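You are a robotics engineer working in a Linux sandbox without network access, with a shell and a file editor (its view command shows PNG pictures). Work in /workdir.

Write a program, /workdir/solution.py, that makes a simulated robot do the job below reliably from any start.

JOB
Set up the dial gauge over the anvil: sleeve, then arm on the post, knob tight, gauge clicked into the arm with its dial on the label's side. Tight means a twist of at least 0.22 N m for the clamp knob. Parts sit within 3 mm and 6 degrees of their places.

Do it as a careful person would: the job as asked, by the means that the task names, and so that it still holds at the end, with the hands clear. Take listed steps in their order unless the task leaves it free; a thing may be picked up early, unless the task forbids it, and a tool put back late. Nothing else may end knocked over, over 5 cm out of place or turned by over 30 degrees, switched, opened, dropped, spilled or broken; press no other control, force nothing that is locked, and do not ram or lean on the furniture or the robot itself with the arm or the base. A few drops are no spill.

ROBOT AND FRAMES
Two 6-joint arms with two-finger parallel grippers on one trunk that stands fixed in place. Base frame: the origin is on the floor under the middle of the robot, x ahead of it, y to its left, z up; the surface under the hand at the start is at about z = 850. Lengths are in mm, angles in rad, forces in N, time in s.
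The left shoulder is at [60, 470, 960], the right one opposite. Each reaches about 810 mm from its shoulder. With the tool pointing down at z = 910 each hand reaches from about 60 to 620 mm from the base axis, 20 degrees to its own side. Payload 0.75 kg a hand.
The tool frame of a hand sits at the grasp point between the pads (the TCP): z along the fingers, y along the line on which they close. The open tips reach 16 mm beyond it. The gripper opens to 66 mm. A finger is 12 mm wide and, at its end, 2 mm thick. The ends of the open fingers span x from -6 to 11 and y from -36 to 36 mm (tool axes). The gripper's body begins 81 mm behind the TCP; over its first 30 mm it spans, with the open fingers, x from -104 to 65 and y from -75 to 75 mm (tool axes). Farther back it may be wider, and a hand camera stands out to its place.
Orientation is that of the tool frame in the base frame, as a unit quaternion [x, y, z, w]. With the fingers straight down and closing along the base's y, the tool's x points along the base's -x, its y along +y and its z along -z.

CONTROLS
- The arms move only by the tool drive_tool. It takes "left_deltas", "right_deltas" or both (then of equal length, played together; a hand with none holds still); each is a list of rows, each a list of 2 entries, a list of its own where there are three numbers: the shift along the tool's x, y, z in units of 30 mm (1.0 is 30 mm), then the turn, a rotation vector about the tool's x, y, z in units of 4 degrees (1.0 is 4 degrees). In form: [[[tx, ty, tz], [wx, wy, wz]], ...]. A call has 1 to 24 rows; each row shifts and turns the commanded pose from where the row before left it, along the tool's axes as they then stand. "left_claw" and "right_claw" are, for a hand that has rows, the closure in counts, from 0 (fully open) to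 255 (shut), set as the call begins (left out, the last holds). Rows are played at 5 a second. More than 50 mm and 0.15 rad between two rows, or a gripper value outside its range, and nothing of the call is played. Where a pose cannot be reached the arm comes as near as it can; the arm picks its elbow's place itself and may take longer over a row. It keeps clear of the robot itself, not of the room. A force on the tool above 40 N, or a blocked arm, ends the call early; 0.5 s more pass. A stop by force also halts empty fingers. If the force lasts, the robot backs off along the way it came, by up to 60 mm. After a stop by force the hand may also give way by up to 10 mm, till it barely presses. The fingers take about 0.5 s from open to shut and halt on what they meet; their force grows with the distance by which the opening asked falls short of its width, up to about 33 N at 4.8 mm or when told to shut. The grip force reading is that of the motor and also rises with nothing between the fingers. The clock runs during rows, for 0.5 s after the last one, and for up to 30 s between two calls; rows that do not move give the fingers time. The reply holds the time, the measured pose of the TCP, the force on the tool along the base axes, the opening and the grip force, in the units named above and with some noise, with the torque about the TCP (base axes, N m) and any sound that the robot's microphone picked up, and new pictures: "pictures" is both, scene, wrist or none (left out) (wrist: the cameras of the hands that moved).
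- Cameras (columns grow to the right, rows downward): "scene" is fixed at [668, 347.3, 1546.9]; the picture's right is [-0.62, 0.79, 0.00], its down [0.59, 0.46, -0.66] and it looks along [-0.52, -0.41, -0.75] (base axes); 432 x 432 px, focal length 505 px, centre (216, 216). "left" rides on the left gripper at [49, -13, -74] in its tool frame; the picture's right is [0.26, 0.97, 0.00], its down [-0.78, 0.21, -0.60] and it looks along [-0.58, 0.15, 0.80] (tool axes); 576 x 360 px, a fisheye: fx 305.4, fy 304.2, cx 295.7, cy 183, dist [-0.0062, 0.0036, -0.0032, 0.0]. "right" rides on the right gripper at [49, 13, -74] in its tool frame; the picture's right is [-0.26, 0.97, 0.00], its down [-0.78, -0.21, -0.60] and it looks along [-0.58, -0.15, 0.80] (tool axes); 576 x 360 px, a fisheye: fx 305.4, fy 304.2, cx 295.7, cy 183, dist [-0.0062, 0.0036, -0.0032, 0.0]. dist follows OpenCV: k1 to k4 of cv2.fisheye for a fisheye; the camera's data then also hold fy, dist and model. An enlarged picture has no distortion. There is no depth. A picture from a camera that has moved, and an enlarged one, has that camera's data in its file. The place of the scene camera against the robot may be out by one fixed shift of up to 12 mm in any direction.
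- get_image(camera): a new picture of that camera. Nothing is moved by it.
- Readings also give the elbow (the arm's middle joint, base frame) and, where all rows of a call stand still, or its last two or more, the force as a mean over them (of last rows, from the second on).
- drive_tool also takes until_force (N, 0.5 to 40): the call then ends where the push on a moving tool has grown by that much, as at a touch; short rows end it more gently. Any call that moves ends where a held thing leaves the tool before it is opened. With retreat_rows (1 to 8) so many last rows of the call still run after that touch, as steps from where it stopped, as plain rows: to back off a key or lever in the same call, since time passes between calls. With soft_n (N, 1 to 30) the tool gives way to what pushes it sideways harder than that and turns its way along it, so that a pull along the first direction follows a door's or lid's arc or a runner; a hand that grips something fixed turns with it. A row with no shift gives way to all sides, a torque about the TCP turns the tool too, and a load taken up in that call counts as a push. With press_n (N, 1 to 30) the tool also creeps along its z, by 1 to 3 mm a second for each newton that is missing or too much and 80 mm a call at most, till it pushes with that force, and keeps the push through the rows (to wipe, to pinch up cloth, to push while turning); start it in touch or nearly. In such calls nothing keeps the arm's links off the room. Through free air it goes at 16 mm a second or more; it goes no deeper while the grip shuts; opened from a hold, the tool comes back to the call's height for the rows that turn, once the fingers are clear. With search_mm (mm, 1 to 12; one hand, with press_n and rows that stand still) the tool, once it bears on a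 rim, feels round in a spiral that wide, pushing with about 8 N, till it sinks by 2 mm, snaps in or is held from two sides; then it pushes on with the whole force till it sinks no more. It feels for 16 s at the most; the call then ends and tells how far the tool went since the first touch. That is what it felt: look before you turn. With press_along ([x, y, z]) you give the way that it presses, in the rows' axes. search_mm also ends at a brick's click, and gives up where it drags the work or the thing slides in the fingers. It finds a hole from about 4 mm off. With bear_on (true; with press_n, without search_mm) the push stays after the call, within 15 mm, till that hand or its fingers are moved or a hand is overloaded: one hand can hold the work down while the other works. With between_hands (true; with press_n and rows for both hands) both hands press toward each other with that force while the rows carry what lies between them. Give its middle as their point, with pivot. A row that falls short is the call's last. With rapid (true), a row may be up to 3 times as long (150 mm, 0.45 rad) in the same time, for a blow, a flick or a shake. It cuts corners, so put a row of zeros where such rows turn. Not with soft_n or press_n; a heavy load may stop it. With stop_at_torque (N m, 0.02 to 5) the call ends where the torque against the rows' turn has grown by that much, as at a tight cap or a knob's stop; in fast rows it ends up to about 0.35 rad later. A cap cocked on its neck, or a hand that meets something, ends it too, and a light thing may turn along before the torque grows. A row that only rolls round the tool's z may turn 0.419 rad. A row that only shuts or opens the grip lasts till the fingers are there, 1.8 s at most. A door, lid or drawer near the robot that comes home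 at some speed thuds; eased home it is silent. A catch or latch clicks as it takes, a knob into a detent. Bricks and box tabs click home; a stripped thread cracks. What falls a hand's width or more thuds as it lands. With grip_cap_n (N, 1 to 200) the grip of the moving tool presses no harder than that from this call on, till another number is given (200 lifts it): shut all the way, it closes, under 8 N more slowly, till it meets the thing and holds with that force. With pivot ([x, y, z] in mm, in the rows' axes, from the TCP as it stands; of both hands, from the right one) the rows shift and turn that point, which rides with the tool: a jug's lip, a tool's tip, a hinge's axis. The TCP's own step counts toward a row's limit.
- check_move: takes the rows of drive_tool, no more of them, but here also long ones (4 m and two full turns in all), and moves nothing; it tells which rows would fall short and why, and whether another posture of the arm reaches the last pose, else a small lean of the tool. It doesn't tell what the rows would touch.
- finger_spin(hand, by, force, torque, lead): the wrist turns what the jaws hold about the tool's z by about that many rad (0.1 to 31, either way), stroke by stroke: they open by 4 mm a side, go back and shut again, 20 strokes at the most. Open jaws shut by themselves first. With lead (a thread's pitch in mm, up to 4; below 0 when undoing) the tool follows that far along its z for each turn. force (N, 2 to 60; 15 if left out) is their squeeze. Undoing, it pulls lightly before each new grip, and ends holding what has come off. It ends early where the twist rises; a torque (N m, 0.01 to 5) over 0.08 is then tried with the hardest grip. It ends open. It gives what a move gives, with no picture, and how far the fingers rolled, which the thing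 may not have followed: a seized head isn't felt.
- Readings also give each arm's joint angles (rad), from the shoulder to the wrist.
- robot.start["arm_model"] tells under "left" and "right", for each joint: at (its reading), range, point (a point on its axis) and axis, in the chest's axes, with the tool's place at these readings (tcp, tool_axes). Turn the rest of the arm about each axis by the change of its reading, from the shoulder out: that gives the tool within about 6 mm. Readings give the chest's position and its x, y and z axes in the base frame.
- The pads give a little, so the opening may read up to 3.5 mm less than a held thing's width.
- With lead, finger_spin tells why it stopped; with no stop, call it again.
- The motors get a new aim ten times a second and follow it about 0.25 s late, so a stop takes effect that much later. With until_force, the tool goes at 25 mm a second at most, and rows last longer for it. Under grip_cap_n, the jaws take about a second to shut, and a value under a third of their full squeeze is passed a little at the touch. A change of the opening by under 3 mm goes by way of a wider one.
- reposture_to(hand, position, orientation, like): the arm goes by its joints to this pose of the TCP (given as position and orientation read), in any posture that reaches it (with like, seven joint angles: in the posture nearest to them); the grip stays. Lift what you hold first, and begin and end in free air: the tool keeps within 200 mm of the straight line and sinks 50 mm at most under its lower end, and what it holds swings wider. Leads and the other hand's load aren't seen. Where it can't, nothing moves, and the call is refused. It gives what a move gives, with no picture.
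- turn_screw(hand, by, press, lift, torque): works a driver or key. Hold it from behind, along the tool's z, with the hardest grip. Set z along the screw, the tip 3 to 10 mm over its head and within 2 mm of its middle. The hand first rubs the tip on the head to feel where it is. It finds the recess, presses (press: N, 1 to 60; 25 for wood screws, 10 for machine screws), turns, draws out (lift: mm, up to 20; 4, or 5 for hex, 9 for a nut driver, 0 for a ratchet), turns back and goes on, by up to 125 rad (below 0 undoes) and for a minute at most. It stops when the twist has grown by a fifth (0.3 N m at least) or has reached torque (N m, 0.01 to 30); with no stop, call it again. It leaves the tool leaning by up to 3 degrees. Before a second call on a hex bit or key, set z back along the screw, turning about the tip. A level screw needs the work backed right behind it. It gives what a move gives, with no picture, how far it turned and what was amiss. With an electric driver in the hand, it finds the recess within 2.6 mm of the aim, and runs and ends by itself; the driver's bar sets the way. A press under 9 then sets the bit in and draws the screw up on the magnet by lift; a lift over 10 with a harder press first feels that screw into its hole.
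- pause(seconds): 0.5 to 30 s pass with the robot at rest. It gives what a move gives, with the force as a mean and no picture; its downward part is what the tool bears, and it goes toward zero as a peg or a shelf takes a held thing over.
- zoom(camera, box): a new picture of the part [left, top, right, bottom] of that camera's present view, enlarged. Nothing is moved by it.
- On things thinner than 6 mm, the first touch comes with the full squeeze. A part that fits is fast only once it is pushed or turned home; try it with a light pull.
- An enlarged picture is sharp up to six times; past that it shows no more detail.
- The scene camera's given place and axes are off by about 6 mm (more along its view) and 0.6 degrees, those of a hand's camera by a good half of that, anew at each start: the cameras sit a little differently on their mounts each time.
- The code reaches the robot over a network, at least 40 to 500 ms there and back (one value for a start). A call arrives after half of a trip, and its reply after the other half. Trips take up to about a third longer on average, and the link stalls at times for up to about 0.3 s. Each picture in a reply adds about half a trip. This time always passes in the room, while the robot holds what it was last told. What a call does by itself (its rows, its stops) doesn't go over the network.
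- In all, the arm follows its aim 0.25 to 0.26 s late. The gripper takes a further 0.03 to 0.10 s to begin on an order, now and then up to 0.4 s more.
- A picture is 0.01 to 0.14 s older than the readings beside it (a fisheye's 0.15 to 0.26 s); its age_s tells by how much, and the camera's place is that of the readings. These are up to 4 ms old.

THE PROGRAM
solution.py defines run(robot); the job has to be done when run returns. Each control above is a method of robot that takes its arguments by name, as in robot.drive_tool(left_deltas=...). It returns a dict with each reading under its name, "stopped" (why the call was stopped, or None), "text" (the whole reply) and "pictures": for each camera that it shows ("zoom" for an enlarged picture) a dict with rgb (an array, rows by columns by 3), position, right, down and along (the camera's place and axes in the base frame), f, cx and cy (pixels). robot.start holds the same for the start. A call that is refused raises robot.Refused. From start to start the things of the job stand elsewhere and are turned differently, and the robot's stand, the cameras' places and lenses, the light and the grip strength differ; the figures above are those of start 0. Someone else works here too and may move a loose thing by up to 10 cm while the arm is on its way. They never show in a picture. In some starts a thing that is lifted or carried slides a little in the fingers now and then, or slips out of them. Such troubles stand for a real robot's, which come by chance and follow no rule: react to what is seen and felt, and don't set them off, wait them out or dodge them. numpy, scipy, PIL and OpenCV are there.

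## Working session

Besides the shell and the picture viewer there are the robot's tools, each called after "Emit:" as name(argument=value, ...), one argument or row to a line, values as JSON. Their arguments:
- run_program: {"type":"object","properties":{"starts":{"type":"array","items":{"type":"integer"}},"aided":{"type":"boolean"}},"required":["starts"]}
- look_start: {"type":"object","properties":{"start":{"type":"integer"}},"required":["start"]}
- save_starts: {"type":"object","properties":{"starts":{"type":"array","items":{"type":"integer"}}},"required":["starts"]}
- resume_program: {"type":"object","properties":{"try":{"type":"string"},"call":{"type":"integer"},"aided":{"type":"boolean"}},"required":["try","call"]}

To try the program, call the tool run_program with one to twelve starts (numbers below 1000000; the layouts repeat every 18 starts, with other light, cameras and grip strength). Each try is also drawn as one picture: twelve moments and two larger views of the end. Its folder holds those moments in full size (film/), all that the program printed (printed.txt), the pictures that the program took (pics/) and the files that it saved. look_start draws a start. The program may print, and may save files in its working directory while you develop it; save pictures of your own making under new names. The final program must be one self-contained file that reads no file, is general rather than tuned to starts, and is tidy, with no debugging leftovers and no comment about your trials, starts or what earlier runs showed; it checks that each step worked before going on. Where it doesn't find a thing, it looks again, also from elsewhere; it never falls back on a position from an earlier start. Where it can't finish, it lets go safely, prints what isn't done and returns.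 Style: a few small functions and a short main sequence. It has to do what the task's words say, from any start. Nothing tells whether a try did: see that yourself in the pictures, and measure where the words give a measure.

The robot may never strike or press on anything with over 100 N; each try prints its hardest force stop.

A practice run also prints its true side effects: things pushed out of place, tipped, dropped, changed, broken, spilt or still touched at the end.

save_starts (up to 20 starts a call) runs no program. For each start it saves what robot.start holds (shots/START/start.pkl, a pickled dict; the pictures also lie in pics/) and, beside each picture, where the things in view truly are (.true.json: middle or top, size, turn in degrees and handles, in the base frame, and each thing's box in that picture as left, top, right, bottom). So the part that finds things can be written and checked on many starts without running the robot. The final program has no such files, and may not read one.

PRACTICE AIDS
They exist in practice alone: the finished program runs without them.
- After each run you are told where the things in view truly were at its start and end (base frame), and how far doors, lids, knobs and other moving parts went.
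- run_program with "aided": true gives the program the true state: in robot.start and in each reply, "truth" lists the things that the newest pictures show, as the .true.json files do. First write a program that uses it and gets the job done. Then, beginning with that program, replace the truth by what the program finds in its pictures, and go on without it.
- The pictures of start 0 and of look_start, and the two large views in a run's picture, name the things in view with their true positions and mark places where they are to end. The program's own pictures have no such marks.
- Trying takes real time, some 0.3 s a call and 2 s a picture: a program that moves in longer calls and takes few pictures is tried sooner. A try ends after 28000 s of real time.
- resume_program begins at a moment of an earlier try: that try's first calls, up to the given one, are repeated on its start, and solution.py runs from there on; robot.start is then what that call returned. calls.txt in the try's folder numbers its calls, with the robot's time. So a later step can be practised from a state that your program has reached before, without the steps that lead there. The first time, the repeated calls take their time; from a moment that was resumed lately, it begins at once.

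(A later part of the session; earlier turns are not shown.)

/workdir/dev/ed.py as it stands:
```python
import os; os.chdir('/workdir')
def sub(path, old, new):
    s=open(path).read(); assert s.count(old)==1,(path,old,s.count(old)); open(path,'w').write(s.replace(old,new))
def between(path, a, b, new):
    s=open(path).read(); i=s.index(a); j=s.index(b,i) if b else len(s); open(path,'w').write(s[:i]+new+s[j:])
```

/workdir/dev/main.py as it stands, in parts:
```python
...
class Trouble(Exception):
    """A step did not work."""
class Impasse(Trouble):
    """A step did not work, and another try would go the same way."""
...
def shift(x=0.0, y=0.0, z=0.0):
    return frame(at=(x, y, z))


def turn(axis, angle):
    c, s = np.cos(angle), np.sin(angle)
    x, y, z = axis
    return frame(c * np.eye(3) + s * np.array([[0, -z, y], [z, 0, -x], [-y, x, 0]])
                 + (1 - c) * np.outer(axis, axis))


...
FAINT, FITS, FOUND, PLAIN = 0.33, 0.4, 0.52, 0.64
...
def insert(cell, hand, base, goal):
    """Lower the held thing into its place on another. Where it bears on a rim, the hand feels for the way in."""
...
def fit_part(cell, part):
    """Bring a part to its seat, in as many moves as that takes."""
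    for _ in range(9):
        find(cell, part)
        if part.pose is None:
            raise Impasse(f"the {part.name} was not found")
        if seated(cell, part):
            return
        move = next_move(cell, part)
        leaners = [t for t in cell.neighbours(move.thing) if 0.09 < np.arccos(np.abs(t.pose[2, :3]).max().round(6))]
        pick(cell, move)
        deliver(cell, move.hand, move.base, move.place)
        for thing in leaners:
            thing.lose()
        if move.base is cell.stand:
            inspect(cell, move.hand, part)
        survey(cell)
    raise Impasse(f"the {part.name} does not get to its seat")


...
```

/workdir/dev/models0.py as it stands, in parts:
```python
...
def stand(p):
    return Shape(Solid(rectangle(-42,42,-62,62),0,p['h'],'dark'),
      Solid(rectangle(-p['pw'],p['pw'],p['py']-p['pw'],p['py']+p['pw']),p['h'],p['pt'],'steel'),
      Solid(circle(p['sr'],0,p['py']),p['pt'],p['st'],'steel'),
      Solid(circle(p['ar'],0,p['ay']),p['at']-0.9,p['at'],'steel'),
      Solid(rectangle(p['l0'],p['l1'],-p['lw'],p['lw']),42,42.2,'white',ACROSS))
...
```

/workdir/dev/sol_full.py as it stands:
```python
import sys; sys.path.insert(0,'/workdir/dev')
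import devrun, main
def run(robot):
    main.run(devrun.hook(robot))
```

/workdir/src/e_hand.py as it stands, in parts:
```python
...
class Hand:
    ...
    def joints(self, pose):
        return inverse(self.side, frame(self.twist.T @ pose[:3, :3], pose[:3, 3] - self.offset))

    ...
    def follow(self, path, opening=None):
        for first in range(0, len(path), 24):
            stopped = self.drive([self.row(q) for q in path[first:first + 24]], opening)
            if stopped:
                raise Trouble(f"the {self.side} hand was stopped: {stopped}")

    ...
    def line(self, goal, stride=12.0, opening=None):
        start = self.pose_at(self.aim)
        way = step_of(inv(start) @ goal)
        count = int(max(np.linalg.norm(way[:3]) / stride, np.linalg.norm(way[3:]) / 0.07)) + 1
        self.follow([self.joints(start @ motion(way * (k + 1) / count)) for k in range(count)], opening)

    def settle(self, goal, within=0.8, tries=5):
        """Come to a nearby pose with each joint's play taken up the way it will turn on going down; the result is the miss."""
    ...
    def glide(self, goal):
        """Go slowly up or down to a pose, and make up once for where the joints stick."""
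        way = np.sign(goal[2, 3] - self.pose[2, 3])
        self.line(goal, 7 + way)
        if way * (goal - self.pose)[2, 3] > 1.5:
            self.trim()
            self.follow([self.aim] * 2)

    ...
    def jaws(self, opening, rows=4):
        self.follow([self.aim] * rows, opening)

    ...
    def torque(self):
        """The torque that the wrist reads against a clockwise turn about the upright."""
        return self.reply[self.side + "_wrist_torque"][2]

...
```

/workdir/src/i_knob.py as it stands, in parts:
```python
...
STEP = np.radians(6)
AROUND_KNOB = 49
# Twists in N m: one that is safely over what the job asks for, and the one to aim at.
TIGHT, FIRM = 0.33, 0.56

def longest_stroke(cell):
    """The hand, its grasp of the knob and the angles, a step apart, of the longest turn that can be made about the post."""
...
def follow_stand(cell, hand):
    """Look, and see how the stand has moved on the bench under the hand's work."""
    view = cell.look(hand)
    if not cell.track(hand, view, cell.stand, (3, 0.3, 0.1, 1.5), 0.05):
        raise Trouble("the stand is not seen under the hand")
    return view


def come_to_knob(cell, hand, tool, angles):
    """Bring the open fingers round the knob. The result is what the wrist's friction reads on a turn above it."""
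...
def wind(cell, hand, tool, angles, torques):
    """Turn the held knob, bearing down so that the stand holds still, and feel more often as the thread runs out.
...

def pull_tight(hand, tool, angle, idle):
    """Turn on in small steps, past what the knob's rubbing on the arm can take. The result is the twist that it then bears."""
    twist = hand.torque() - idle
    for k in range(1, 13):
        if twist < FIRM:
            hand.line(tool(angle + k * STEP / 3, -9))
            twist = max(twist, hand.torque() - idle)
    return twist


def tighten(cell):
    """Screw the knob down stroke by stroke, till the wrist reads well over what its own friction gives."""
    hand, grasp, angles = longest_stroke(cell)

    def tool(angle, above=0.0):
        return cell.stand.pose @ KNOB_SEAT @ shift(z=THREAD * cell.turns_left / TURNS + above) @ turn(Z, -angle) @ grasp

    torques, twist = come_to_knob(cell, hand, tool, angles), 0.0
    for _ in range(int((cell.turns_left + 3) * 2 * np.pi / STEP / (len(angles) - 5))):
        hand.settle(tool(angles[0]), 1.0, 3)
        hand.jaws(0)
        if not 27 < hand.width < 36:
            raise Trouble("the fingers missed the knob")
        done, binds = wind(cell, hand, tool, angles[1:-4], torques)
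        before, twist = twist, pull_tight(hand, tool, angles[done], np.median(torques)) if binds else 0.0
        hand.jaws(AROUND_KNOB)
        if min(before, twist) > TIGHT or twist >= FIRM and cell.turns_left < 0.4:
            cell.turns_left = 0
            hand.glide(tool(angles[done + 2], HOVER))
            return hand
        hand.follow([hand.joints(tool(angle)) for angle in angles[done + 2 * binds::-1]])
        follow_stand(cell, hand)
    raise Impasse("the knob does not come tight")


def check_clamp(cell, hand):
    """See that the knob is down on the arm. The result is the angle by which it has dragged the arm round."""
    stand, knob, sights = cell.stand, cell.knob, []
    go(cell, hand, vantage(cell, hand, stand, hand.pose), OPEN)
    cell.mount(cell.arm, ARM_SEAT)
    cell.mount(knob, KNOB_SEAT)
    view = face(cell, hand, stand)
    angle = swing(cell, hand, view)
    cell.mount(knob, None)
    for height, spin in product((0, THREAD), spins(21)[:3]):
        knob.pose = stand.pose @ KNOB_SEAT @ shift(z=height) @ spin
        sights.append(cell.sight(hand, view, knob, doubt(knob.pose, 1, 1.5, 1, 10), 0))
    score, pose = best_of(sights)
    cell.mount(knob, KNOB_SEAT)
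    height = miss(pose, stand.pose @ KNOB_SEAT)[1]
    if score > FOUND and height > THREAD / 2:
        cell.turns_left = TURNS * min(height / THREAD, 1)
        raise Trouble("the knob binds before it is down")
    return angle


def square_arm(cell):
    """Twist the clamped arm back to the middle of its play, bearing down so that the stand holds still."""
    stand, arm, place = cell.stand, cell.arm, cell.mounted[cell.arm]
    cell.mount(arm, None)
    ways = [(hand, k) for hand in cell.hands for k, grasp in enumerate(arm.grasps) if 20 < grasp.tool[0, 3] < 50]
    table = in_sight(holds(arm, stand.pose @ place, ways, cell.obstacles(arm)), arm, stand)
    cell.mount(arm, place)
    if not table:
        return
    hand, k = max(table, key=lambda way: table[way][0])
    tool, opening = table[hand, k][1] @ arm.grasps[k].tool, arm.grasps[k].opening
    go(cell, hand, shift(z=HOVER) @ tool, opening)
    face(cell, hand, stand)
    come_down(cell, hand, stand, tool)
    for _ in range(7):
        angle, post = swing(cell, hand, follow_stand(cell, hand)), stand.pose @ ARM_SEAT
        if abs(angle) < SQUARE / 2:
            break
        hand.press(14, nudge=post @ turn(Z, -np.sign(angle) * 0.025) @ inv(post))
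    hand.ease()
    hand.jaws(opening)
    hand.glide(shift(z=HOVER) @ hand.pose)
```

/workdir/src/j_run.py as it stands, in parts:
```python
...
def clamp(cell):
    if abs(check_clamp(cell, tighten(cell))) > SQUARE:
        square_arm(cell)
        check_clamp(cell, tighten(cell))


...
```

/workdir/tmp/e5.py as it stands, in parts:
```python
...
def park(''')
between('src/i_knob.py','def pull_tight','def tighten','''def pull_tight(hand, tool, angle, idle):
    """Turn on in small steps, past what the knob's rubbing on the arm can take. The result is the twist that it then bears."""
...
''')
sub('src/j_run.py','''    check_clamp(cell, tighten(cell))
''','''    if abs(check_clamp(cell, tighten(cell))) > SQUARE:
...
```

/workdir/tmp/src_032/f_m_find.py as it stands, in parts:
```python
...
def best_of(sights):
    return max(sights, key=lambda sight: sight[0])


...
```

```bash
cd /workdir; python3 - <<'E'
import sys; sys.path.insert(0,'dev')
from ed import *
p='src/i_knob.py'
sub(p,'''# Twists in N m: one that is safely over what the job asks for, and the one to aim at.
TIGHT, FIRM = 0.33, 0.56''','''# Twists in N m: one that is safely over what the job asks for, and the one at which to stop.
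TIGHT, FIRM = 0.33, 0.56''')
between(p,'def pull_tight','def check_clamp','''def pull_tight(hand, tool, angle, idle):
    """Turn on in small steps. True if the knob resists all the way, with a twist well over the one asked for."""
    twists = [hand.torque() - idle]
    for k in range(1, 9):
        if twists[-1] < FIRM:
            hand.line(tool(angle + k * STEP / 2, -9))
            twists.append(hand.torque() - idle)
    return np.percentile(twists, 25) > 0.18 and max(twists) > TIGHT


def tighten(cell, pulls):
    """Screw the knob down stroke by stroke, till it has stood so many pulls in a row.

    It takes several to tell the end of the thread from the knob's rubbing on the arm.
    """
    hand, grasp, angles = longest_stroke(cell)

    def tool(angle, above=0.0):
        return cell.stand.pose @ KNOB_SEAT @ shift(z=THREAD * cell.turns_left / TURNS + above) @ turn(Z, -angle) @ grasp

    torques, stood = come_to_knob(cell, hand, tool, angles), 0
    for _ in range(int((cell.turns_left + 2) * 2 * np.pi / STEP / (len(angles) - 5)) + 8):
        hand.settle(tool(angles[0]), 1.0, 3)
        hand.jaws(0)
        if not 27 < hand.width < 36:
            raise Trouble("the fingers missed the knob")
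        done, binds = wind(cell, hand, tool, angles[1:-4], torques)
        stood = stood + 1 if binds and pull_tight(hand, tool, angles[done], np.median(torques)) else 0
        hand.jaws(AROUND_KNOB)
        if stood == pulls:
            cell.turns_left = 0
            hand.glide(tool(angles[done + 2], HOVER))
            return hand
        hand.follow([hand.joints(tool(angle)) for angle in angles[done + 2 * binds::-1]])
        follow_stand(cell, hand)
    raise Impasse("the knob does not come tight")


''')
sub('src/j_run.py','''    if abs(check_clamp(cell, tighten(cell))) > SQUARE:
        square_arm(cell)
        check_clamp(cell, tighten(cell))''','''    if abs(check_clamp(cell, tighten(cell, 4))) > SQUARE:
        square_arm(cell)
        check_clamp(cell, tighten(cell, 1))''')
sub(p,'for _ in range(7):\n        angle, post','for _ in range(9):\n        angle, post')
E
cat src/c_vis.py
```

```text
# ---------------------------------------------------------------- shapes

# Each finish: brightness and yellowness against the bench top (log ratios), and how far its brightness can be trusted.
FINISH = {"bench": (0.0, 0.0, 0.35), "dark": (-1.3, 0.0, 0.3), "hole": (-1.8, 0.0, 0.5), "steel": (-0.2, 0.0, 0.55),
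          "white": (0.1, 0.0, 0.2), "yellow": (-0.6, 1.2, 0.5), "blue": (-0.7, -0.7, 0.4), "wood": (-0.4, 0.6, 0.4)}


def edge_points(edges, place):
    """Points along edges (two ends, two face normals, whether the faces blend), with what their edge has."""
    p, q, f, g, smooth = (np.array(v) for v in zip(*edges))
    counts = np.maximum(1, (np.linalg.norm(q - p, axis=1) / 1.5 + 0.37).astype(int))
    k = np.repeat(np.arange(len(p)), counts)
    share = np.concatenate([(np.arange(n) + 0.5) / n for n in counts])
    rot = place[:3, :3].T
    return apply(place, p[k] + share[:, None] * (q - p)[k]), unit(q - p)[k] @ rot, np.stack([f, g], 1)[k] @ rot, smooth[k]


class Solid:
    """A prism along the z of its place, perhaps with a chamfered hole: points on its edges, and what it hides."""

    def __init__(self, outline, low, high, finish, place=np.eye(4), hole=None, chamfer=0.0, glossy=False):
        self.low, self.high, self.finish, self.local = low, high, FINISH[finish], inv(place)
        loops = [np.asarray(outline, float)] + ([] if hole is None else [np.asarray(hole, float)[::-1]])
        self.corners = np.vstack(loops)
        self.sides = np.vstack([np.roll(loop, -1, 0) - loop for loop in loops])
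        edges = []
        for loop, sunk in zip(loops, (0, chamfer)):
            a = np.c_[loop, np.zeros(len(loop))]
            b = np.roll(a, -1, 0)
            normals = unit(np.cross(b - a, Z))
            mouth = a.mean(0) + (a - a.mean(0)) * (1 + sunk / abs((a[0] - a.mean(0)) @ normals[0])) + high * Z
            for i, n in enumerate(normals):
                edges.append((a[i] + (high - sunk) * Z, b[i] + (high - sunk) * Z, n, Z, False))
                if sunk:
                    edges.append((mouth[i - 1], mouth[i], Z, Z, False))
                if high - low > 1:
                    edges.append((a[i] + low * Z, b[i] + low * Z, n, -Z, False))
                    edges.append((a[i] + low * Z, a[i] + (high - sunk) * Z, n, normals[i - 1], n @ normals[i - 1] > 0.5))
        self.points, self.tangents, self.faces, self.smooth = edge_points(edges, place)
        self.glossy = np.full(len(self.points), glossy)

    def moved(self, pose, edged=True):
        """The solid at another place. Without edges it only hides what is behind it."""
        solid = copy(self)
        solid.local, solid.points = self.local @ inv(pose), apply(pose, self.points)
        solid.tangents, solid.faces = self.tangents @ pose[:3, :3].T, edged * self.faces @ pose[:3, :3].T
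        return solid

    def entry(self, eye, rays):
        """Where along each ray it enters the solid (inf for a miss)."""
        eye, rays = apply(self.local, eye), rays @ self.local[:3, :3].T + 1e-9
        to, across = self.corners - eye[:2], self.sides[:, ::-1] * (1, -1)
        rate = rays[:, :2] @ across.T
        wall = (to * across).sum(1) / rate
        share = (np.outer(rays[:, 1], to[:, 0]) - np.outer(rays[:, 0], to[:, 1])) / rate
        crossed, height = (share >= 0) & (share < 1), eye[2] + wall * rays[:, 2:]
        cap = (np.where(rays[:, 2] < 0, self.high, self.low) - eye[2]) / rays[:, 2]
        on_cap = ((crossed & (wall > cap[:, None])).sum(1) % 2 == 1) & (cap > 0)
        on_wall = crossed & (wall > 0) & (height > self.low) & (height < self.high)
        return np.minimum(np.where(on_cap, cap, np.inf), np.where(on_wall, wall, np.inf).min(1))


class Lump:
    """The convex hull of some points, to be used like a Solid."""

    def __init__(self, corners, finish):
        hull, self.finish = ConvexHull(corners), FINISH[finish]
        self.corners, self.planes = hull.points, hull.equations
        edges = [(*hull.points[np.intersect1d(hull.simplices[i], hull.simplices[j])], self.planes[i, :3], self.planes[j, :3], True)
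                 for i, near in enumerate(hull.neighbors) for j in near if i < j and self.planes[i, :3] @ self.planes[j, :3] < 0.999]
        self.points, self.tangents, self.faces, self.smooth = edge_points(edges, np.eye(4))
        self.glossy = np.full(len(self.points), False)

    def entry(self, eye, rays):
        rate = rays @ self.planes[:, :3].T + 1e-12
        t = -(self.planes[:, :3] @ eye + self.planes[:, 3]) / rate
        first = np.where(rate < 0, t, -np.inf).max(1)
        return np.where((first > 0) & (first < np.where(rate > 0, t, np.inf).min(1)), first, np.inf)

    def distance(self, points):
        return (points @ self.planes[:, :3].T + self.planes[:, 3]).max(1).min(initial=np.inf)


def circle(radius, x=0.0, y=0.0, lobes=0, depth=0.0):
    n = 70 if radius > 10 else 36
    a = np.arange(n) * 2 * np.pi / n
    r = radius - depth * (1 - np.cos(lobes * a)) / 2
    return np.c_[x + r * np.cos(a), y + r * np.sin(a)]


def rectangle(x0, x1, y0, y1):
    return [(x0, y0), (x1, y0), (x1, y1), (x0, y1)]


class Shape:
    def __init__(self, *solids):
        self.solids = solids
        for name in ("points", "tangents", "faces", "smooth", "glossy"):
            setattr(self, name, np.concatenate([getattr(s, name) for s in solids]))


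# ---------------------------------------------------------------- pictures

class View:
    """An enlarged picture with its camera."""

    def __init__(self, picture):
        self.rgb = picture["rgb"]
        axes = np.column_stack([picture["right"], picture["down"], picture["along"]])
        self.pose = frame(Rotation.from_matrix(axes).as_matrix(), picture["position"])
        self.f, self.centre = picture["f"], np.array([picture["cx"], picture["cy"]]) - 0.5
        r, g, b = self.rgb.astype(np.float32).transpose(2, 0, 1) + 12
        light = (r + g + b) / 3
        self.tone = np.dstack([light, (r + g) / 2 - b]) / cv2.GaussianBlur(light, (0, 0), 25)[..., None]
        self.blurred = {}

    def project(self, points):
        return self.centre + self.f * points[..., :2] / np.maximum(points[..., 2:], 1e-3)

    def rays(self, pixels):
        return np.concatenate([(pixels - self.centre) / self.f, np.ones(pixels.shape[:-1] + (1,))], -1)

    def holds(self, pixels, rim=3):
        return ((pixels > rim) & (pixels < np.array(self.rgb.shape[1::-1]) - 1 - rim)).all(-1)

    def sample(self, pixels, blur):
        if blur not in self.blurred:
            self.blurred[blur] = cv2.GaussianBlur(self.tone, (0, 0), blur)
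        p = pixels.astype(np.float32)
        return cv2.remap(self.blurred[blur], p[..., 0], p[..., 1], cv2.INTER_LINEAR, borderMode=cv2.BORDER_REPLICATE)


def first_hits(things, rays):
    """For rays from the camera: the depth, the finish and the number of the first of the things that each meets."""
    depth, finish = np.full(len(rays), np.inf), np.tile(FINISH["bench"], (len(rays), 1))
    which = np.full(len(rays), -1)
    for k, (shape, pose) in enumerate(things):
        eye, turned = inv(pose)[:3, 3], rays @ pose[:3, :3]
        for solid in shape.solids:
            t = solid.entry(eye, turned)
            nearer = t < depth
            depth[nearer], finish[nearer], which[nearer] = t[nearer], solid.finish, k
    return depth, finish, which


class Edges:
    """The edge points of a shape that a view shows, and the step in tone to be expected at each."""

    def __init__(self, view, shape, pose, others=(), most=500):
        # A glossy face that is seen at a flat angle mirrors the bench and shows no edge of its own.
        facing = np.einsum("nij,nj->ni", shape.faces, unit(inv(pose)[:3, 3] - shape.points)) > 0.4 * shape.glossy[:, None]
        points = apply(pose, shape.points)
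        keep = np.flatnonzero(np.where(shape.smooth, facing[:, 0] != facing[:, 1], facing.any(1))
                              & (points[:, 2] > 15) & view.holds(view.project(points)))
        keep = keep[np.linspace(0, len(keep) - 1, min(most, len(keep))).astype(int)]
        self.view, self.points, self.tangents = view, shape.points[keep], shape.tangents[keep]
        points, pixels, normals = self.placed(pose)
        rays = view.rays(np.vstack([pixels + 1.5 * normals, pixels - 1.5 * normals]))
        depth, finish, _ = (v.reshape(2, len(keep), *v.shape[1:]) for v in first_hits([(shape, pose), *others], rays))
        before = (points[:, 2] - 1.0 - depth) * view.f / points[:, 2]
        seen = (before.max(0) < 12) & (before.min(0) < 1.5)
        if others:
            rays = view.rays(np.vstack([pixels + k * normals for k in (-8, 8)]))
            seen &= first_hits(others, rays)[0].reshape(2, -1).min(0) > points[:, 2]
        step = finish[0, :, :2] - finish[1, :, :2]
        step[np.abs(step[:, 0]) < finish[:, :, 2].sum(0), 0] = 0
        step[:, 0] *= np.where(step[:, 1] == 0, 1, 0.3)
        self.points, self.tangents, self.step = self.points[seen], self.tangents[seen], unit(step[seen])
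        self.signed = self.step.any(1)

    def placed(self, pose):
        points = apply(pose, self.points)
        pixels = self.view.project(points)
        along = unit(self.view.project(points + 0.1 * self.tangents @ pose[:3, :3].T) - pixels)
        return points, pixels, np.c_[along[:, 1], -along[:, 0]]

    def strength(self, pixels, normals, reach):
        """How well the picture shows each expected step, at places up to reach pixels to either side."""
        stride = max(0.5, reach / 10)
        offsets = np.arange(-round(reach / stride) - 2, round(reach / stride) + 3) * stride
        tone = self.view.sample(pixels[:, None] + offsets[:, None] * normals[:, None], max(0.9, 0.8 * stride))
        slope = (tone[:, 2:] - tone[:, :-2]) * max(1.0, 0.9 / stride)
        signed = np.maximum((slope * self.step[:, None]).sum(2), 0)
        return offsets[1:-1], np.where(self.signed[:, None], signed, np.abs(slope[..., 0]))

    def match(self, pose, reach):
        """For each point: how far off the picture's edge lies, its weight, and how a change of pose moves the point."""
        points, pixels, normals = self.placed(pose)
        offsets, strength = self.strength(pixels, normals, reach)
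        before, peak, after = strength[:, :-2], strength[:, 1:-1], strength[:, 2:]
        merit = np.where((peak >= before) & (peak > after), np.sqrt(peak), 0) * np.exp(-0.7 * (offsets[1:-1] / reach) ** 2)
        at = np.arange(len(points)), merit.argmax(1)
        bend = np.minimum(before[at] - 2 * peak[at] + after[at], -1e-9)
        off = offsets[1:-1][at[1]] + np.clip((before[at] - after[at]) / bend / 2, -0.5, 0.5) * (offsets[1] - offsets[0])
        weight = np.clip(peak[at] / 0.12 - 0.15, 0, 1) * (merit[at] > 0) * np.where(self.signed, 1, 0.5)
        pull = np.c_[normals, -(normals * points[:, :2]).sum(1) / points[:, 2]] * self.view.f / points[:, 2:]
        pull = pull @ pose[:3, :3]
        return off, weight, np.c_[pull, np.cross(self.points, pull)]

    def agreement(self, pose, reach):
        """The share of the points that have an edge of the picture close by."""
        if len(self.points) < 15:
            return 0.0
        off, weight, _ = self.match(pose, reach)
        return (weight * np.exp(-(2 * off / reach) ** 2)).sum() / np.where(self.signed, 1, 0.5).sum()


def doubt(pose, across, up, tilt, yaw, pivot=None):
    """The prior for a pose that may be out by so many mm and degrees, along and about the room's axes at a pivot."""
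    axes = np.kron(np.eye(2), pose[:3, :3])
    if pivot is not None:
        axes[:3, 3:] = np.cross(pose[:3, :3].T, pivot - pose[:3, 3]).T
    return axes.T @ np.diag(1 / np.r_[across, across, up, np.radians([tilt, tilt, yaw])] ** 2) @ axes


def fit(view, shape, guess, prior, others=(), reaches=(12, 8, 5, 3, 2)):
    """The pose of a shape in the camera's frame, drawn to the picture's edges, and the share of them that fits."""
    pose = guess = rigid(guess)
    for reach in reaches:
        edges = Edges(view, shape, pose, others)
        if len(edges.points) < 15:
            return pose, 0.0
        for _ in range(3):
            off, weight, jacobian = edges.match(pose, reach)
            change, away = np.zeros(6), step_of(inv(guess) @ pose)
            for width in (1.0, 0.5, 0.3):
                w = weight / (1 + ((off - jacobian @ change) / (width * reach)) ** 2) ** 2 / (1 + reach ** 2 / 4)
                change = np.linalg.solve(jacobian.T @ (w[:, None] * jacobian) + prior, jacobian.T @ (w * off) - prior @ away)
            pose = pose @ motion(change)
    return pose, edges.agreement(pose, 3)


class Slopes:
    """The steps in tone of some images, for finding an outline by trying it at many shifts."""

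    PAD = 70

    def __init__(self, *tones):
        slopes = [np.nan_to_num(np.dstack(np.gradient(cv2.GaussianBlur(t, (0, 0), 1.0), axis=(1, 0)))) for t in tones]
        self.slopes = [np.pad(s / (np.linalg.norm(s, axis=2, keepdims=True) + 0.04), [(self.PAD,) * 2] * 2 + [(0, 0)]) for s in slopes]
        self.known = {}

    def response(self, angle, step):
        """How much each pixel, in the best of the images, looks like a step in the direction of an angle."""
        if (angle, step) not in self.known:
            mixes = np.kron(turn(Z, -angle)[:2, :2], step if any(step) else (1, 0))
            across, along = np.array([cv2.transform(slope, mixes) for slope in self.slopes]).transpose(3, 0, 1, 2)
            fitting = np.maximum(across, 0) ** 2 if any(step) else 0.5 * across ** 2
            self.known[angle, step] = (fitting - 0.6 * along ** 2).max(0)
        return self.known[angle, step]

    def vote(self, pixels, normals, steps, span):
        """The mean response of some edge points at shifts of up to span (columns, rows)."""
        angles = np.round(np.arctan2(normals[:, 1], normals[:, 0]) * 8 / np.pi) * np.pi / 8
        total = sum(self.response(angle, tuple(np.round(step * 2) / 2))[v:v + 2 * span[1] + 1, u:u + 2 * span[0] + 1]
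                    for (u, v), angle, step in zip(np.rint(pixels).astype(int) + self.PAD - span, angles, steps))
        return total / np.where(steps.any(1), 1, 0.5).sum()


def locate(view, shape, guess, prior, others, angle):
    """As fit, for a guess that may be off by the given angle as the camera sees it."""
    edges = Edges(view, shape, guess, others, most=160)
    if len(edges.points) < 15:
        return guess, 0.0
    points, pixels, normals = edges.placed(guess)
    shrink = float(np.clip(np.ptp(pixels, axis=0).max() / 70, 2, 6))
    tone = cv2.resize(view.tone, None, fx=1 / shrink, fy=1 / shrink, interpolation=cv2.INTER_AREA)
    span, middle = min(int(angle * view.f / shrink) + 1, Slopes.PAD - 2), points.mean(0)
    fits = [fit(view, shape, guess, prior, others, (5, 3, 2))]
    votes = Slopes(tone).vote((pixels + 0.5) / shrink - 0.5, normals, edges.step, (span, span))
    for _ in range(2):
        v, u = np.unravel_index(votes.argmax(), votes.shape)
        moved = view.rays(view.project(middle) + (np.array([u, v]) - span) * shrink) * middle[2]
        fits.append(fit(view, shape, shift(*(moved - middle)) @ guess, prior, others, (18, 12, 8, 5, 3, 2)))
        votes[max(v - 3, 0):v + 4, max(u - 3, 0):u + 4] = 0
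    return max(fits, key=lambda f: f[1])
```

```bash
cd /workdir; cat src/f_m_find.py src/g_plan.py
```

```text
# ---------------------------------------------------------------- finding

SPOTS = [(420, 0), (310, 130), (310, -130), (460, 170), (460, -170), (350, 280), (290, 0), (500, 0)]
# The sides to look from: degrees round the spot, and degrees from a slanting view toward one from overhead.
SIDES = [(45, 0), (180, 30), (100, 0), (270, 30), (-10, 0), (150, 0), (-60, 0)]


def likely_poses(view, hidden, shape, lie):
    """The few poses at which the outline of a shape, lying one way, best matches a view."""
    far, span, found = 4000.0, np.array(GRID.shape[1::-1]) // 2, []
    plan = View({"rgb": np.zeros(GRID.shape), "position": GRID[0, 0] + (lie.heights[0] + far) * Z,
                 "right": Y, "down": X, "along": -Z, "f": far / CELL, "cx": 0.5, "cy": 0.5})
    slopes = Slopes(*(onto_grid(view, view.tone, hidden, height) for height in lie.heights))
    middle = apply(lie.pose, shape.points).mean(0) * (1, 1, 0)
    for yaw in np.radians(np.arange(0, lie.period, 10)):
        pose = shift(*GRID[span[1], span[0]]) @ turn(Z, yaw) @ shift(*-middle) @ lie.pose
        edges = Edges(plan, shape, inv(plan.pose) @ pose, most=120)
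        votes = slopes.vote(*edges.placed(inv(plan.pose) @ pose)[1:], edges.step, span)
        for _ in range(6):
            v, u = np.unravel_index(votes.argmax(), votes.shape)
            found.append((votes[v, u], shift((v - span[1]) * CELL, (u - span[0]) * CELL) @ pose))
            votes[max(v - 12, 0):v + 13, max(u - 12, 0):u + 13] = 0
    kept = []
    for _, pose in sorted(found, key=lambda f: -f[0]):
        if len(kept) < 6 and all(apart(pose, other, 14) > 20 for other in kept):
            kept.append(pose)
    return kept


def search(view, shape, poses, hiders, tilt):
    """Of the fits from some poses, the best: its score, scaled down by how much of the thing is hidden, and its pose."""
    sights = []
    for pose in poses:
        found, score = locate(view, shape, inv(view.pose) @ pose, doubt(pose, 10, 2 * tilt, tilt, 10), hiders, 0.04)
        shown = (len(Edges(view, shape, found, hiders).points) / max(len(Edges(view, shape, found).points), 1)
                 * view.holds(view.project(apply(found, shape.points))).mean())
        sights.append((score * np.sqrt(shown), view.pose @ found))
    return best_of(sights)


def with_spindle(view, pose, hiders):
    """The pose of a gauge's case, turned about the dial to where a view shows the spindle; None if that is not plain."""
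    turns, evidence = np.radians(np.arange(0, 360, 2.5)), []
    for angle in turns:
        turned = inv(view.pose) @ pose @ turn(X, angle)
        edges = Edges(view, SPINDLE, turned, hiders + [(CASE, turned)])
        evidence.append((edges.agreement(turned, 3) - 0.15) * len(edges.points))
    best = np.argmax(evidence)
    rival = np.array(evidence)[np.abs(wrap(turns - turns[best])) > 0.3].max()
    return pose @ turn(X, turns[best]) if evidence[best] > max(14, 1.4 * rival) else None


def with_ring(view, pose, hiders):
    """The pose of the arm, turned over if need be so that its top is the face with the ring; None if that is not plain."""
    seen = inv(view.pose) @ pose
    from_top = inv(seen)[2, 3] > 0
    ring, plain = (apply(seen @ shift(x, 0, 17.6 * from_top), np.c_[circle(7), np.zeros(36)]) for x in (POST - ANVIL, 50))
    shown = view.holds(view.project(ring)) & (first_hits(hiders, ring / ring[:, 2:])[0] > ring[:, 2])
    if shown.mean() < 0.5 or abs(unit(ring[0]) @ seen[:3, 2]) < 0.25:
        return None
    tones = (view.sample(view.project(points)[None, shown], 0.9)[0] for points in (ring, plain))
    ring, plain = (np.median(tone[:, 1] / tone[:, 0]) for tone in tones)
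    return pose if (ring - plain > 0.18) == from_top else pose @ shift(z=17.6) @ turn(X, np.pi)


def propped(view, shape, pose, hiders):
    """As search, for a thing that may lean on another: from a pose tilted to each side in turn."""
    starts = [frame(at=pose[:3, 3]) @ spin @ turn(X, 0.26) @ inv(spin) @ frame(pose[:3, :3]) for spin in spins(6)]
    fits = [fit(view, shape, inv(view.pose) @ start, doubt(start, 10, 8, 5, 10), hiders, (14, 8, 4)) for start in starts]
    return search(view, shape, [view.pose @ max(fits, key=lambda f: f[1])[0]], hiders, 5)


def scan_holders(cell, view, hiders):
    """As search, for the gauge upright in its rest or in the arm."""
    holders = [] if cell.rest.pose is None else [cell.rest.pose @ IN_REST]
    holders += [cell.stand.pose @ cell.gauge.seat] if cell.arm in cell.mounted else []
    sights = [(0.0, np.eye(4))]
    for holder in holders:
        standing = [inv(view.pose) @ holder @ spin for spin in spins(48)]
        standing.sort(key=lambda p: -Edges(view, CASE, p, hiders).agreement(p, 6))
        sights.append(search(view, CASE, [view.pose @ p for p in standing[:4]], hiders, 1))
    return best_of(sights)


def scan_for_gauge(cell, view, hiders):
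    """As search, for the gauge anywhere. On the bench it is told by its case, not seen edge-on, and then by its spindle."""
    hidden, upright = covered(view, hiders), scan_holders(cell, view, hiders)
    cases = [search(view, CASE, [pose], hiders, 4) for lie in cell.gauge.lies for pose in likely_poses(view, hidden, CASE, lie)]
    cases += [propped(view, CASE, pose, hiders) for score, pose in cases if 0.25 < score < 0.6]
    cases = [(score, pose) for score, pose in cases
             if abs(pose[2, 0]) > 0.88 and abs(pose[:3, 0] @ unit((pose - view.pose)[:3, 3])) > 0.45]
    for score, pose in sorted(cases, key=lambda case: -case[0])[:4]:
        turned = with_spindle(view, pose, hiders) if score > max(FOUND, upright[0]) else None
        whole = (0.0, pose) if turned is None else search(view, GAUGE, [turned], hiders, 3)
        if whole[0] > FOUND:
            return whole
    return best_of([upright] + [(min(score, FOUND - 0.01 / score), pose) for score, pose in cases if score])


def scan_for_solid(cell, view, hiders, thing):
    """As search, for a thing anywhere on the bench or on its seat. One that was upset may lie in any way."""
    hidden, outline = covered(view, hiders), Shape(*thing.shape.solids[:3])
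    poses = [pose for lie in thing.lies if thing.upset or not lie.tipped for pose in likely_poses(view, hidden, outline, lie)]
    poses += [] if thing.seat is None else [cell.stand.pose @ thing.seat @ spin for spin in thing.twins[:3]]
    score, pose = search(view, thing.shape, poses, hiders, 5 if thing is cell.stand else 3 if thing.upset else 1.5)
    if thing is cell.stand:
        return search(view, thing.shape, [pose @ spin for spin in spins(4)], hiders, 5)
    turned = with_ring(view, pose, hiders) if thing is cell.arm else pose
    return (min(score, FOUND), pose) if turned is None else (score, turned)


def scan(cell, hand, view, thing):
    """The pose at which a view shows a thing that may be anywhere, or None. A near miss is kept as a hint."""
    hiders = cell.hiders(hand, view, thing)
    score, pose = scan_for_gauge(cell, view, hiders) if thing is cell.gauge else scan_for_solid(cell, view, hiders, thing)
    if score > FOUND - 0.06:
        thing.hint = pose[:2, 3]
    return pose if score > FOUND else None


def take_in(cell, hand, view):
    """Look in a view for every thing whose place is not known."""
    for thing in cell.things:
        if thing.pose is None and thing not in cell.mounted:
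            found = scan(cell, hand, view, thing)
            if found is not None:
                thing.put(found)
    cell.chart(hand, view)


def lookouts(cell, thing, hands):
    """Hands and poses to look from: at a thing's hint and all over the bench by turns, each time from a new side."""
    tried = []
    for spot in SPOTS * 2:
        for point in ([spot] if thing.hint is None else [thing.hint, spot]):
            for (yaw, pitch), hand in product(np.radians(SIDES), sorted(hands, key=lambda h: -h.sign * point[1])):
                pose = shift(*point, BENCH) @ turn(Z, -hand.sign * yaw) @ turn(Y, pitch) @ shift(-115, 0, 215) @ turn(Y, 3.0)
                new = all(apart(pose, old, 90) > 60 for old in tried)
                if new and pose[0, 3] > 150 and joint_margin(hand.joints(pose)) > 0.1:
                    tried.append(pose)
                    yield hand, pose
                    break


def find(cell, thing, looks=20):
    """Look from one place after another till the place of a thing is known."""
    for hand, pose in islice(lookouts(cell, thing, cell.free_hands()), looks):
        if thing.pose is not None or cell.looks_left == 0:
            return
        cell.looks_left -= 1
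        go(cell, hand, pose, OPEN)
        view = cell.look(hand)
        cell.bearings(hand, view, cell.stand)
        take_in(cell, hand, view)


def sight_stand(cell, hand):
    """A view of the stand, the tool's reading with it, and the camera's pose in the stand's frame."""
    for count, (_, pose) in enumerate(lookouts(cell, cell.stand, [hand])):
        go(cell, hand, pose, OPEN)
        view = hand.picture()
        hand.calibrate(view)
        found = scan(cell, hand, view, cell.stand) if hand.calibrated > 0.6 or count > 3 else None
        if found is not None:
            return view, hand.read, inv(found) @ view.pose
    raise Impasse(f"the {hand.side} camera did not find the stand")


def find_stand(cell):
    """Find the stand with each free hand and put it where they agree best. All else is measured from it."""
    hands = cell.free_hands()
    views, readings, cameras = zip(*(sight_stand(cell, hand) for hand in hands))
    thought, seen = (np.array([complex(*apply(pose, x * X)[:2]) for pose in poses for x in (-40, 40)])
                     for poses in ([view.pose for view in views], cameras))
    yaw = np.angle(np.vdot(seen - seen.mean(), thought - thought.mean()))
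    middle = thought.mean() - np.exp(1j * yaw) * seen.mean()
    cell.stand.pose = shift(middle.real, middle.imag, BENCH) @ turn(Z, yaw)
    for hand, view, reading, camera in zip(hands, views, readings, cameras):
        view.pose = cell.stand.pose @ camera
        hand.learn(view.pose @ inv(hand.mount), reading)
        take_in(cell, hand, view)


def survey(cell):
    """Look for every thing whose place is not known. One that stays hidden may show up once others are out of the way."""
    if cell.stand.pose is None:
        find_stand(cell)
    for thing in cell.things:
        if thing not in cell.mounted:
            find(cell, thing, 10)
            thing.upset = thing.upset or thing.pose is None


# ---------------------------------------------------------------- choosing a hand, a grasp and a way

HOVER = 55.0
# A hand and a grasp, the thing's pose in the tool's frame, what it is put into (None for the bench), and its pose on that.
Move = namedtuple("Move", "merit thing hand grasp grip base place")
NO_MOVE = Move(-np.inf, *[None] * 6)


def clearances(tool, opening, points):
    """The least distance from each piece of the hand at a pose to some points."""
    points = apply(inv(tool), points)
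    points = points[(np.abs(points - (-20, 0, -60)) < (105, 95, 100)).all(1)]
    return np.array([lump.distance(points) for lump in gripper(opening)])


def merit(hand, tool, opening, obstacles, rise, width=None):
    """How well a hand can come down to a pose from so far above it, and close to a width; -inf if it can't."""
    lows = [(lump.corners @ tool[2, :3]).min() + tool[2, 3] - BENCH for lump in gripper(opening)]
    if min(lows[:2]) < 0.5 or min(lows[2:]) < 10:
        return -np.inf
    margin = min(joint_margin(hand.joints(shift(z=z) @ tool)) for z in (0, rise))
    if margin < 0.04:
        return -np.inf
    room = min(clearances(shift(z=z) @ tool, opening, obstacles).min() for z in (0, rise / 3, rise * 2 / 3, rise))
    if width and room >= 0.5:
        # One closing finger may brush another thing, but the two must not pinch it.
        fingers = clearances(tool, width, obstacles)[:4].reshape(2, 2).min(0)
        room = min(room, fingers.min() + 5, fingers.max())
    return -np.inf if room < 0.5 else 12 * np.log(min(room, 12) / 12) + 40 * min(margin - 0.25, 0)


def grasp_merit(hand, tool, grasp, obstacles, rise=HOVER):
    return merit(hand, tool, grasp.opening, obstacles, rise, grasp.width) + grasp.worth / 2


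def outlook(hand, tool, points, hiders):
    """The share of some points that the camera of a hand at a pose sees past some shapes in the tool's frame."""
    points = apply(inv(tool @ hand.mount), points)
    rays = points / np.maximum(points[:, 2:], 1)
    clear = first_hits([(shape, inv(hand.mount) @ at) for shape, at in hiders], rays)[0] > points[:, 2] - 4
    return np.mean(clear & (np.abs(rays[:, :2]) < 0.6).all(1))


def holds(thing, pose, ways, obstacles, rise=HOVER):
    """Those of some ways (hand, number of the grasp) that can hold a thing at a pose: the merit and the pose's best twin."""
    found, twins = {}, thing.twins if abs(pose[2, 2]) > 0.999 else thing.twins[:1]
    for hand, k in ways:
        grasp = thing.grasps[k]
        best = best_of((grasp_merit(hand, pose @ twin @ grasp.tool, grasp, obstacles, rise), pose @ twin) for twin in twins)
        if best[0] > -np.inf:
            found[hand, k] = best[0] - 12 * sum(apart(best[1] @ grasp.tool, tool, 50) < 25 for tool in thing.failed), best[1]
    return found


def best_ways(table):
    """The best few ways for each hand."""
    ranked = sorted(table, key=lambda way: -table[way][0])
    return [way for side in ("left", "right") for way in [w for w in ranked if w[0].side == side][:24]]


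def link(thing, start, here, there, base):
    """The best move from a pose to another with a way that holds the thing at both."""
    moves = [NO_MOVE]
    for hand, k in (way for way in here if way in there):
        (a, picked), (b, placed) = here[hand, k], there[hand, k]
        twin = inv(picked) @ start
        place = (inv(base.pose) @ placed if base else placed) @ twin
        moves.append(Move(a + b, thing, hand, thing.grasps[k], inv(thing.grasps[k].tool) @ twin, base, place))
    return max(moves, key=lambda move: move.merit)


def stations(cell, thing, lyings):
    """Poses at which a thing can be left, each with what it is put into: the free bench before the arms, and the rest."""
    room, others = cell.room(), cKDTree(cell.obstacles(thing)[:, :2])
    for x, y, lying in product(range(260, 400, 25), range(-160, 161, 40), lyings):
        for spin in spins(1 if len(thing.twins) > 1 and abs(lying[2, 2]) > 0.999 else 12):
            spot = shift(x, y, BENCH) @ spin
            points = apply(spot, np.vstack([thing.cloud, apply(lying, thing.cloud)]))[:, :2]
            cells = np.rint((points - GRID[0, 0, :2]) / CELL).astype(int)
            if room[cells[:, 0], cells[:, 1]].min() > 10 and others.query(points)[0].min() > 22:
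                yield spot @ lying, None
    if thing is cell.gauge and cell.rest.pose is not None:
        yield from ((cell.rest.pose @ IN_REST @ spin, cell.rest) for spin in spins(24))


def in_sight(table, part, base):
    """The ways to put a part into another thing, marked down where they hide that or the plunger from the camera."""
    target, plunger = apply(base.pose, base.cloud[::8]), part.cloud[part.cloud[:, 2] < -40]
    for (hand, k), (score, pose) in table.items():
        grasp = part.grasps[k]
        hiders = [(part.shape, inv(grasp.tool)), (Shape(*gripper(grasp.width)[:4]), np.eye(4))]
        score += 60 * min(outlook(hand, shift(z=part.mouth + 4) @ pose @ grasp.tool, target, hiders) - 0.35, 0)
        if len(plunger):
            score += 50 * min(outlook(hand, grasp.tool, plunger, hiders) - 0.6, 0)
        table[hand, k] = score, pose
    return table


def seatings(cell, part):
    """The ways to put a part on its seat."""
    ways = [(hand, k) for hand in cell.hands for k, grasp in enumerate(part.grasps) if grasp.fits]
    return in_sight(holds(part, cell.stand.pose @ part.seat, ways, cell.obstacles(part), part.mouth + 20), part, cell.stand)


def tippings(cell, part, ways, obstacles):
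    """The ways to tip a fallen part toward its feet, each at its best place."""
    table = {}
    for pose, _ in stations(cell, part, part.lie(part.pose).tipped):
        for way, found in holds(part, pose, ways, obstacles).items():
            table[way] = best_of([table.get(way, found), found])
    return table


def plan(cell, part, clutter, direct=True):
    """The best move of a part toward its seat, or toward its feet: straight there, or first to where it can be taken anew."""
    obstacles, ways = np.vstack([cell.obstacles(part), clutter]), list(product(cell.hands, range(len(part.grasps))))
    here, lie = holds(part, part.pose, ways, obstacles), part.lie(part.pose)
    goal, there = (None, tippings(cell, part, ways, obstacles)) if lie.tipped else (cell.stand, seatings(cell, part))
    best = link(part, part.pose, here, there, goal) if direct else NO_MOVE
    if best.merit > (-50 if lie.tipped else -22) or not here:
        return best
    for pose, base in stations(cell, part, [other.pose for other in part.lies if other is lie or part is cell.gauge]):
        leaving = holds(part, pose, best_ways(here), obstacles)
        first = link(part, part.pose, here, in_sight(leaving, part, base) if base else leaving, base)
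        if first.merit > best.merit + 12:
            second = link(part, pose, holds(part, pose, best_ways(there), obstacles), there, goal)
            onward = max(second.merit, -200 - np.linalg.norm(pose[:2, 3] - (300, -60)) / 5) - (20 if base else 12)
            best = max(best, first._replace(merit=first.merit + onward), key=lambda move: move.merit)
    return best


def next_move(cell, part):
    """A move of the part, or if it is hemmed in, a move that takes a neighbour out of the way."""
    neighbours = [t for t in cell.neighbours(part) if t.grasps]
    for clutter in (cell.clutter(), np.empty((0, 3))):
        for thing in [part] + neighbours:
            move = plan(cell, thing, clutter, thing is part)
            if move.hand:
                return move
    part.lose()
    raise Trouble(f"neither hand can take the {part.name}")


def vantage(cell, hand, thing, tool):
    """A pose back from the given one, and turned like it, from which the hand's camera sees most of a thing."""
    lumps = np.vstack([lump.corners for lump in gripper(OPEN)] + ([apply(hand.grip, hand.held.cloud)] if hand.held else []))
    hiders = [(hand.fingers()[0], np.eye(4))] + ([(hand.held.shape, hand.grip)] if hand.held else [])
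    points, low = apply(thing.pose, thing.cloud[::8]), cell.obstacles(hand.held)[:, 2].max() + 14

    def worth(pose):
        if joint_margin(hand.joints(pose)) < 0.03 or apply(pose, lumps)[:, 2].min() < low:
            return -1.0
        return outlook(hand, pose, points, hiders) - np.linalg.norm((pose - tool)[:3, 3]) / 600
    steps = (-60, -30, 0, 30, 60)
    return max((shift(x, y, z) @ tool for x in steps for y in steps for z in (20, 50, 80, 110)), key=worth)
```

```bash
cd /workdir; export OMP_NUM_THREADS=1 OPENBLAS_NUM_THREADS=1; python3 - <<'E'
import sys; sys.path.insert(0,'dev')
from ed import *
sub('src/f_m_find.py','''    return best_of([upright] + [(min(score, FOUND - 0.01 / score), pose) for score, pose in cases if score])
''','''    score, pose = best_of([upright] + cases)
    return upright if upright[0] > FOUND else (min(score, FOUND), pose)
''')
E
sh build.sh; cp dev/sol_full.py solution.py; sed -i 's/devrun.hook(robot))/devrun.hook(robot,2700))/' solution.py; cat solution.py; sed -n 1,200p dev/dry.py | grep -n -i -E "torque|tight" ; timeout 200 python3 dev/dry.py '2' 2>&1 | tail -8
```

```text
import sys; sys.path.insert(0,'/workdir/dev')
import devrun, main
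def run(robot):
    main.run(devrun.hook(robot,2700))
26:        r={side+'_position':s.P[side][:3,3],side+'_orientation':Rotation.from_matrix(s.P[side][:3,:3]).as_quat(),side+'_width':s.w[side],side+'_wrist_torque':tq*Z,'stopped':stopped}
Traceback (most recent call last):
  File "/workdir/dev/dry.py", line 60, in <module>
    for r in p.imap(one,eval(sys.argv[1])): print(r,flush=True)
             ~~~~~~^^^^^^^^^^^^^^^^^^^^^^^
TypeError: 'int' object is not iterable
```

```bash
cd /workdir; export OMP_NUM_THREADS=1 OPENBLAS_NUM_THREADS=1; timeout 100 python3 dev/dry.py '[2,6]' 2>&1 | tail -8 | cut -c1-400
```

```text
2: 308 calls 598s cpu 19 turned 6.15 sleeve on the post. arm on the post. knob on its stud. knob tight. gauge clicked into the arm. 
6: 347 calls 685s cpu 10 turned 6.66 sleeve on the post. arm on the post. knob on its stud. knob tight. gauge clicked into the arm. 
```

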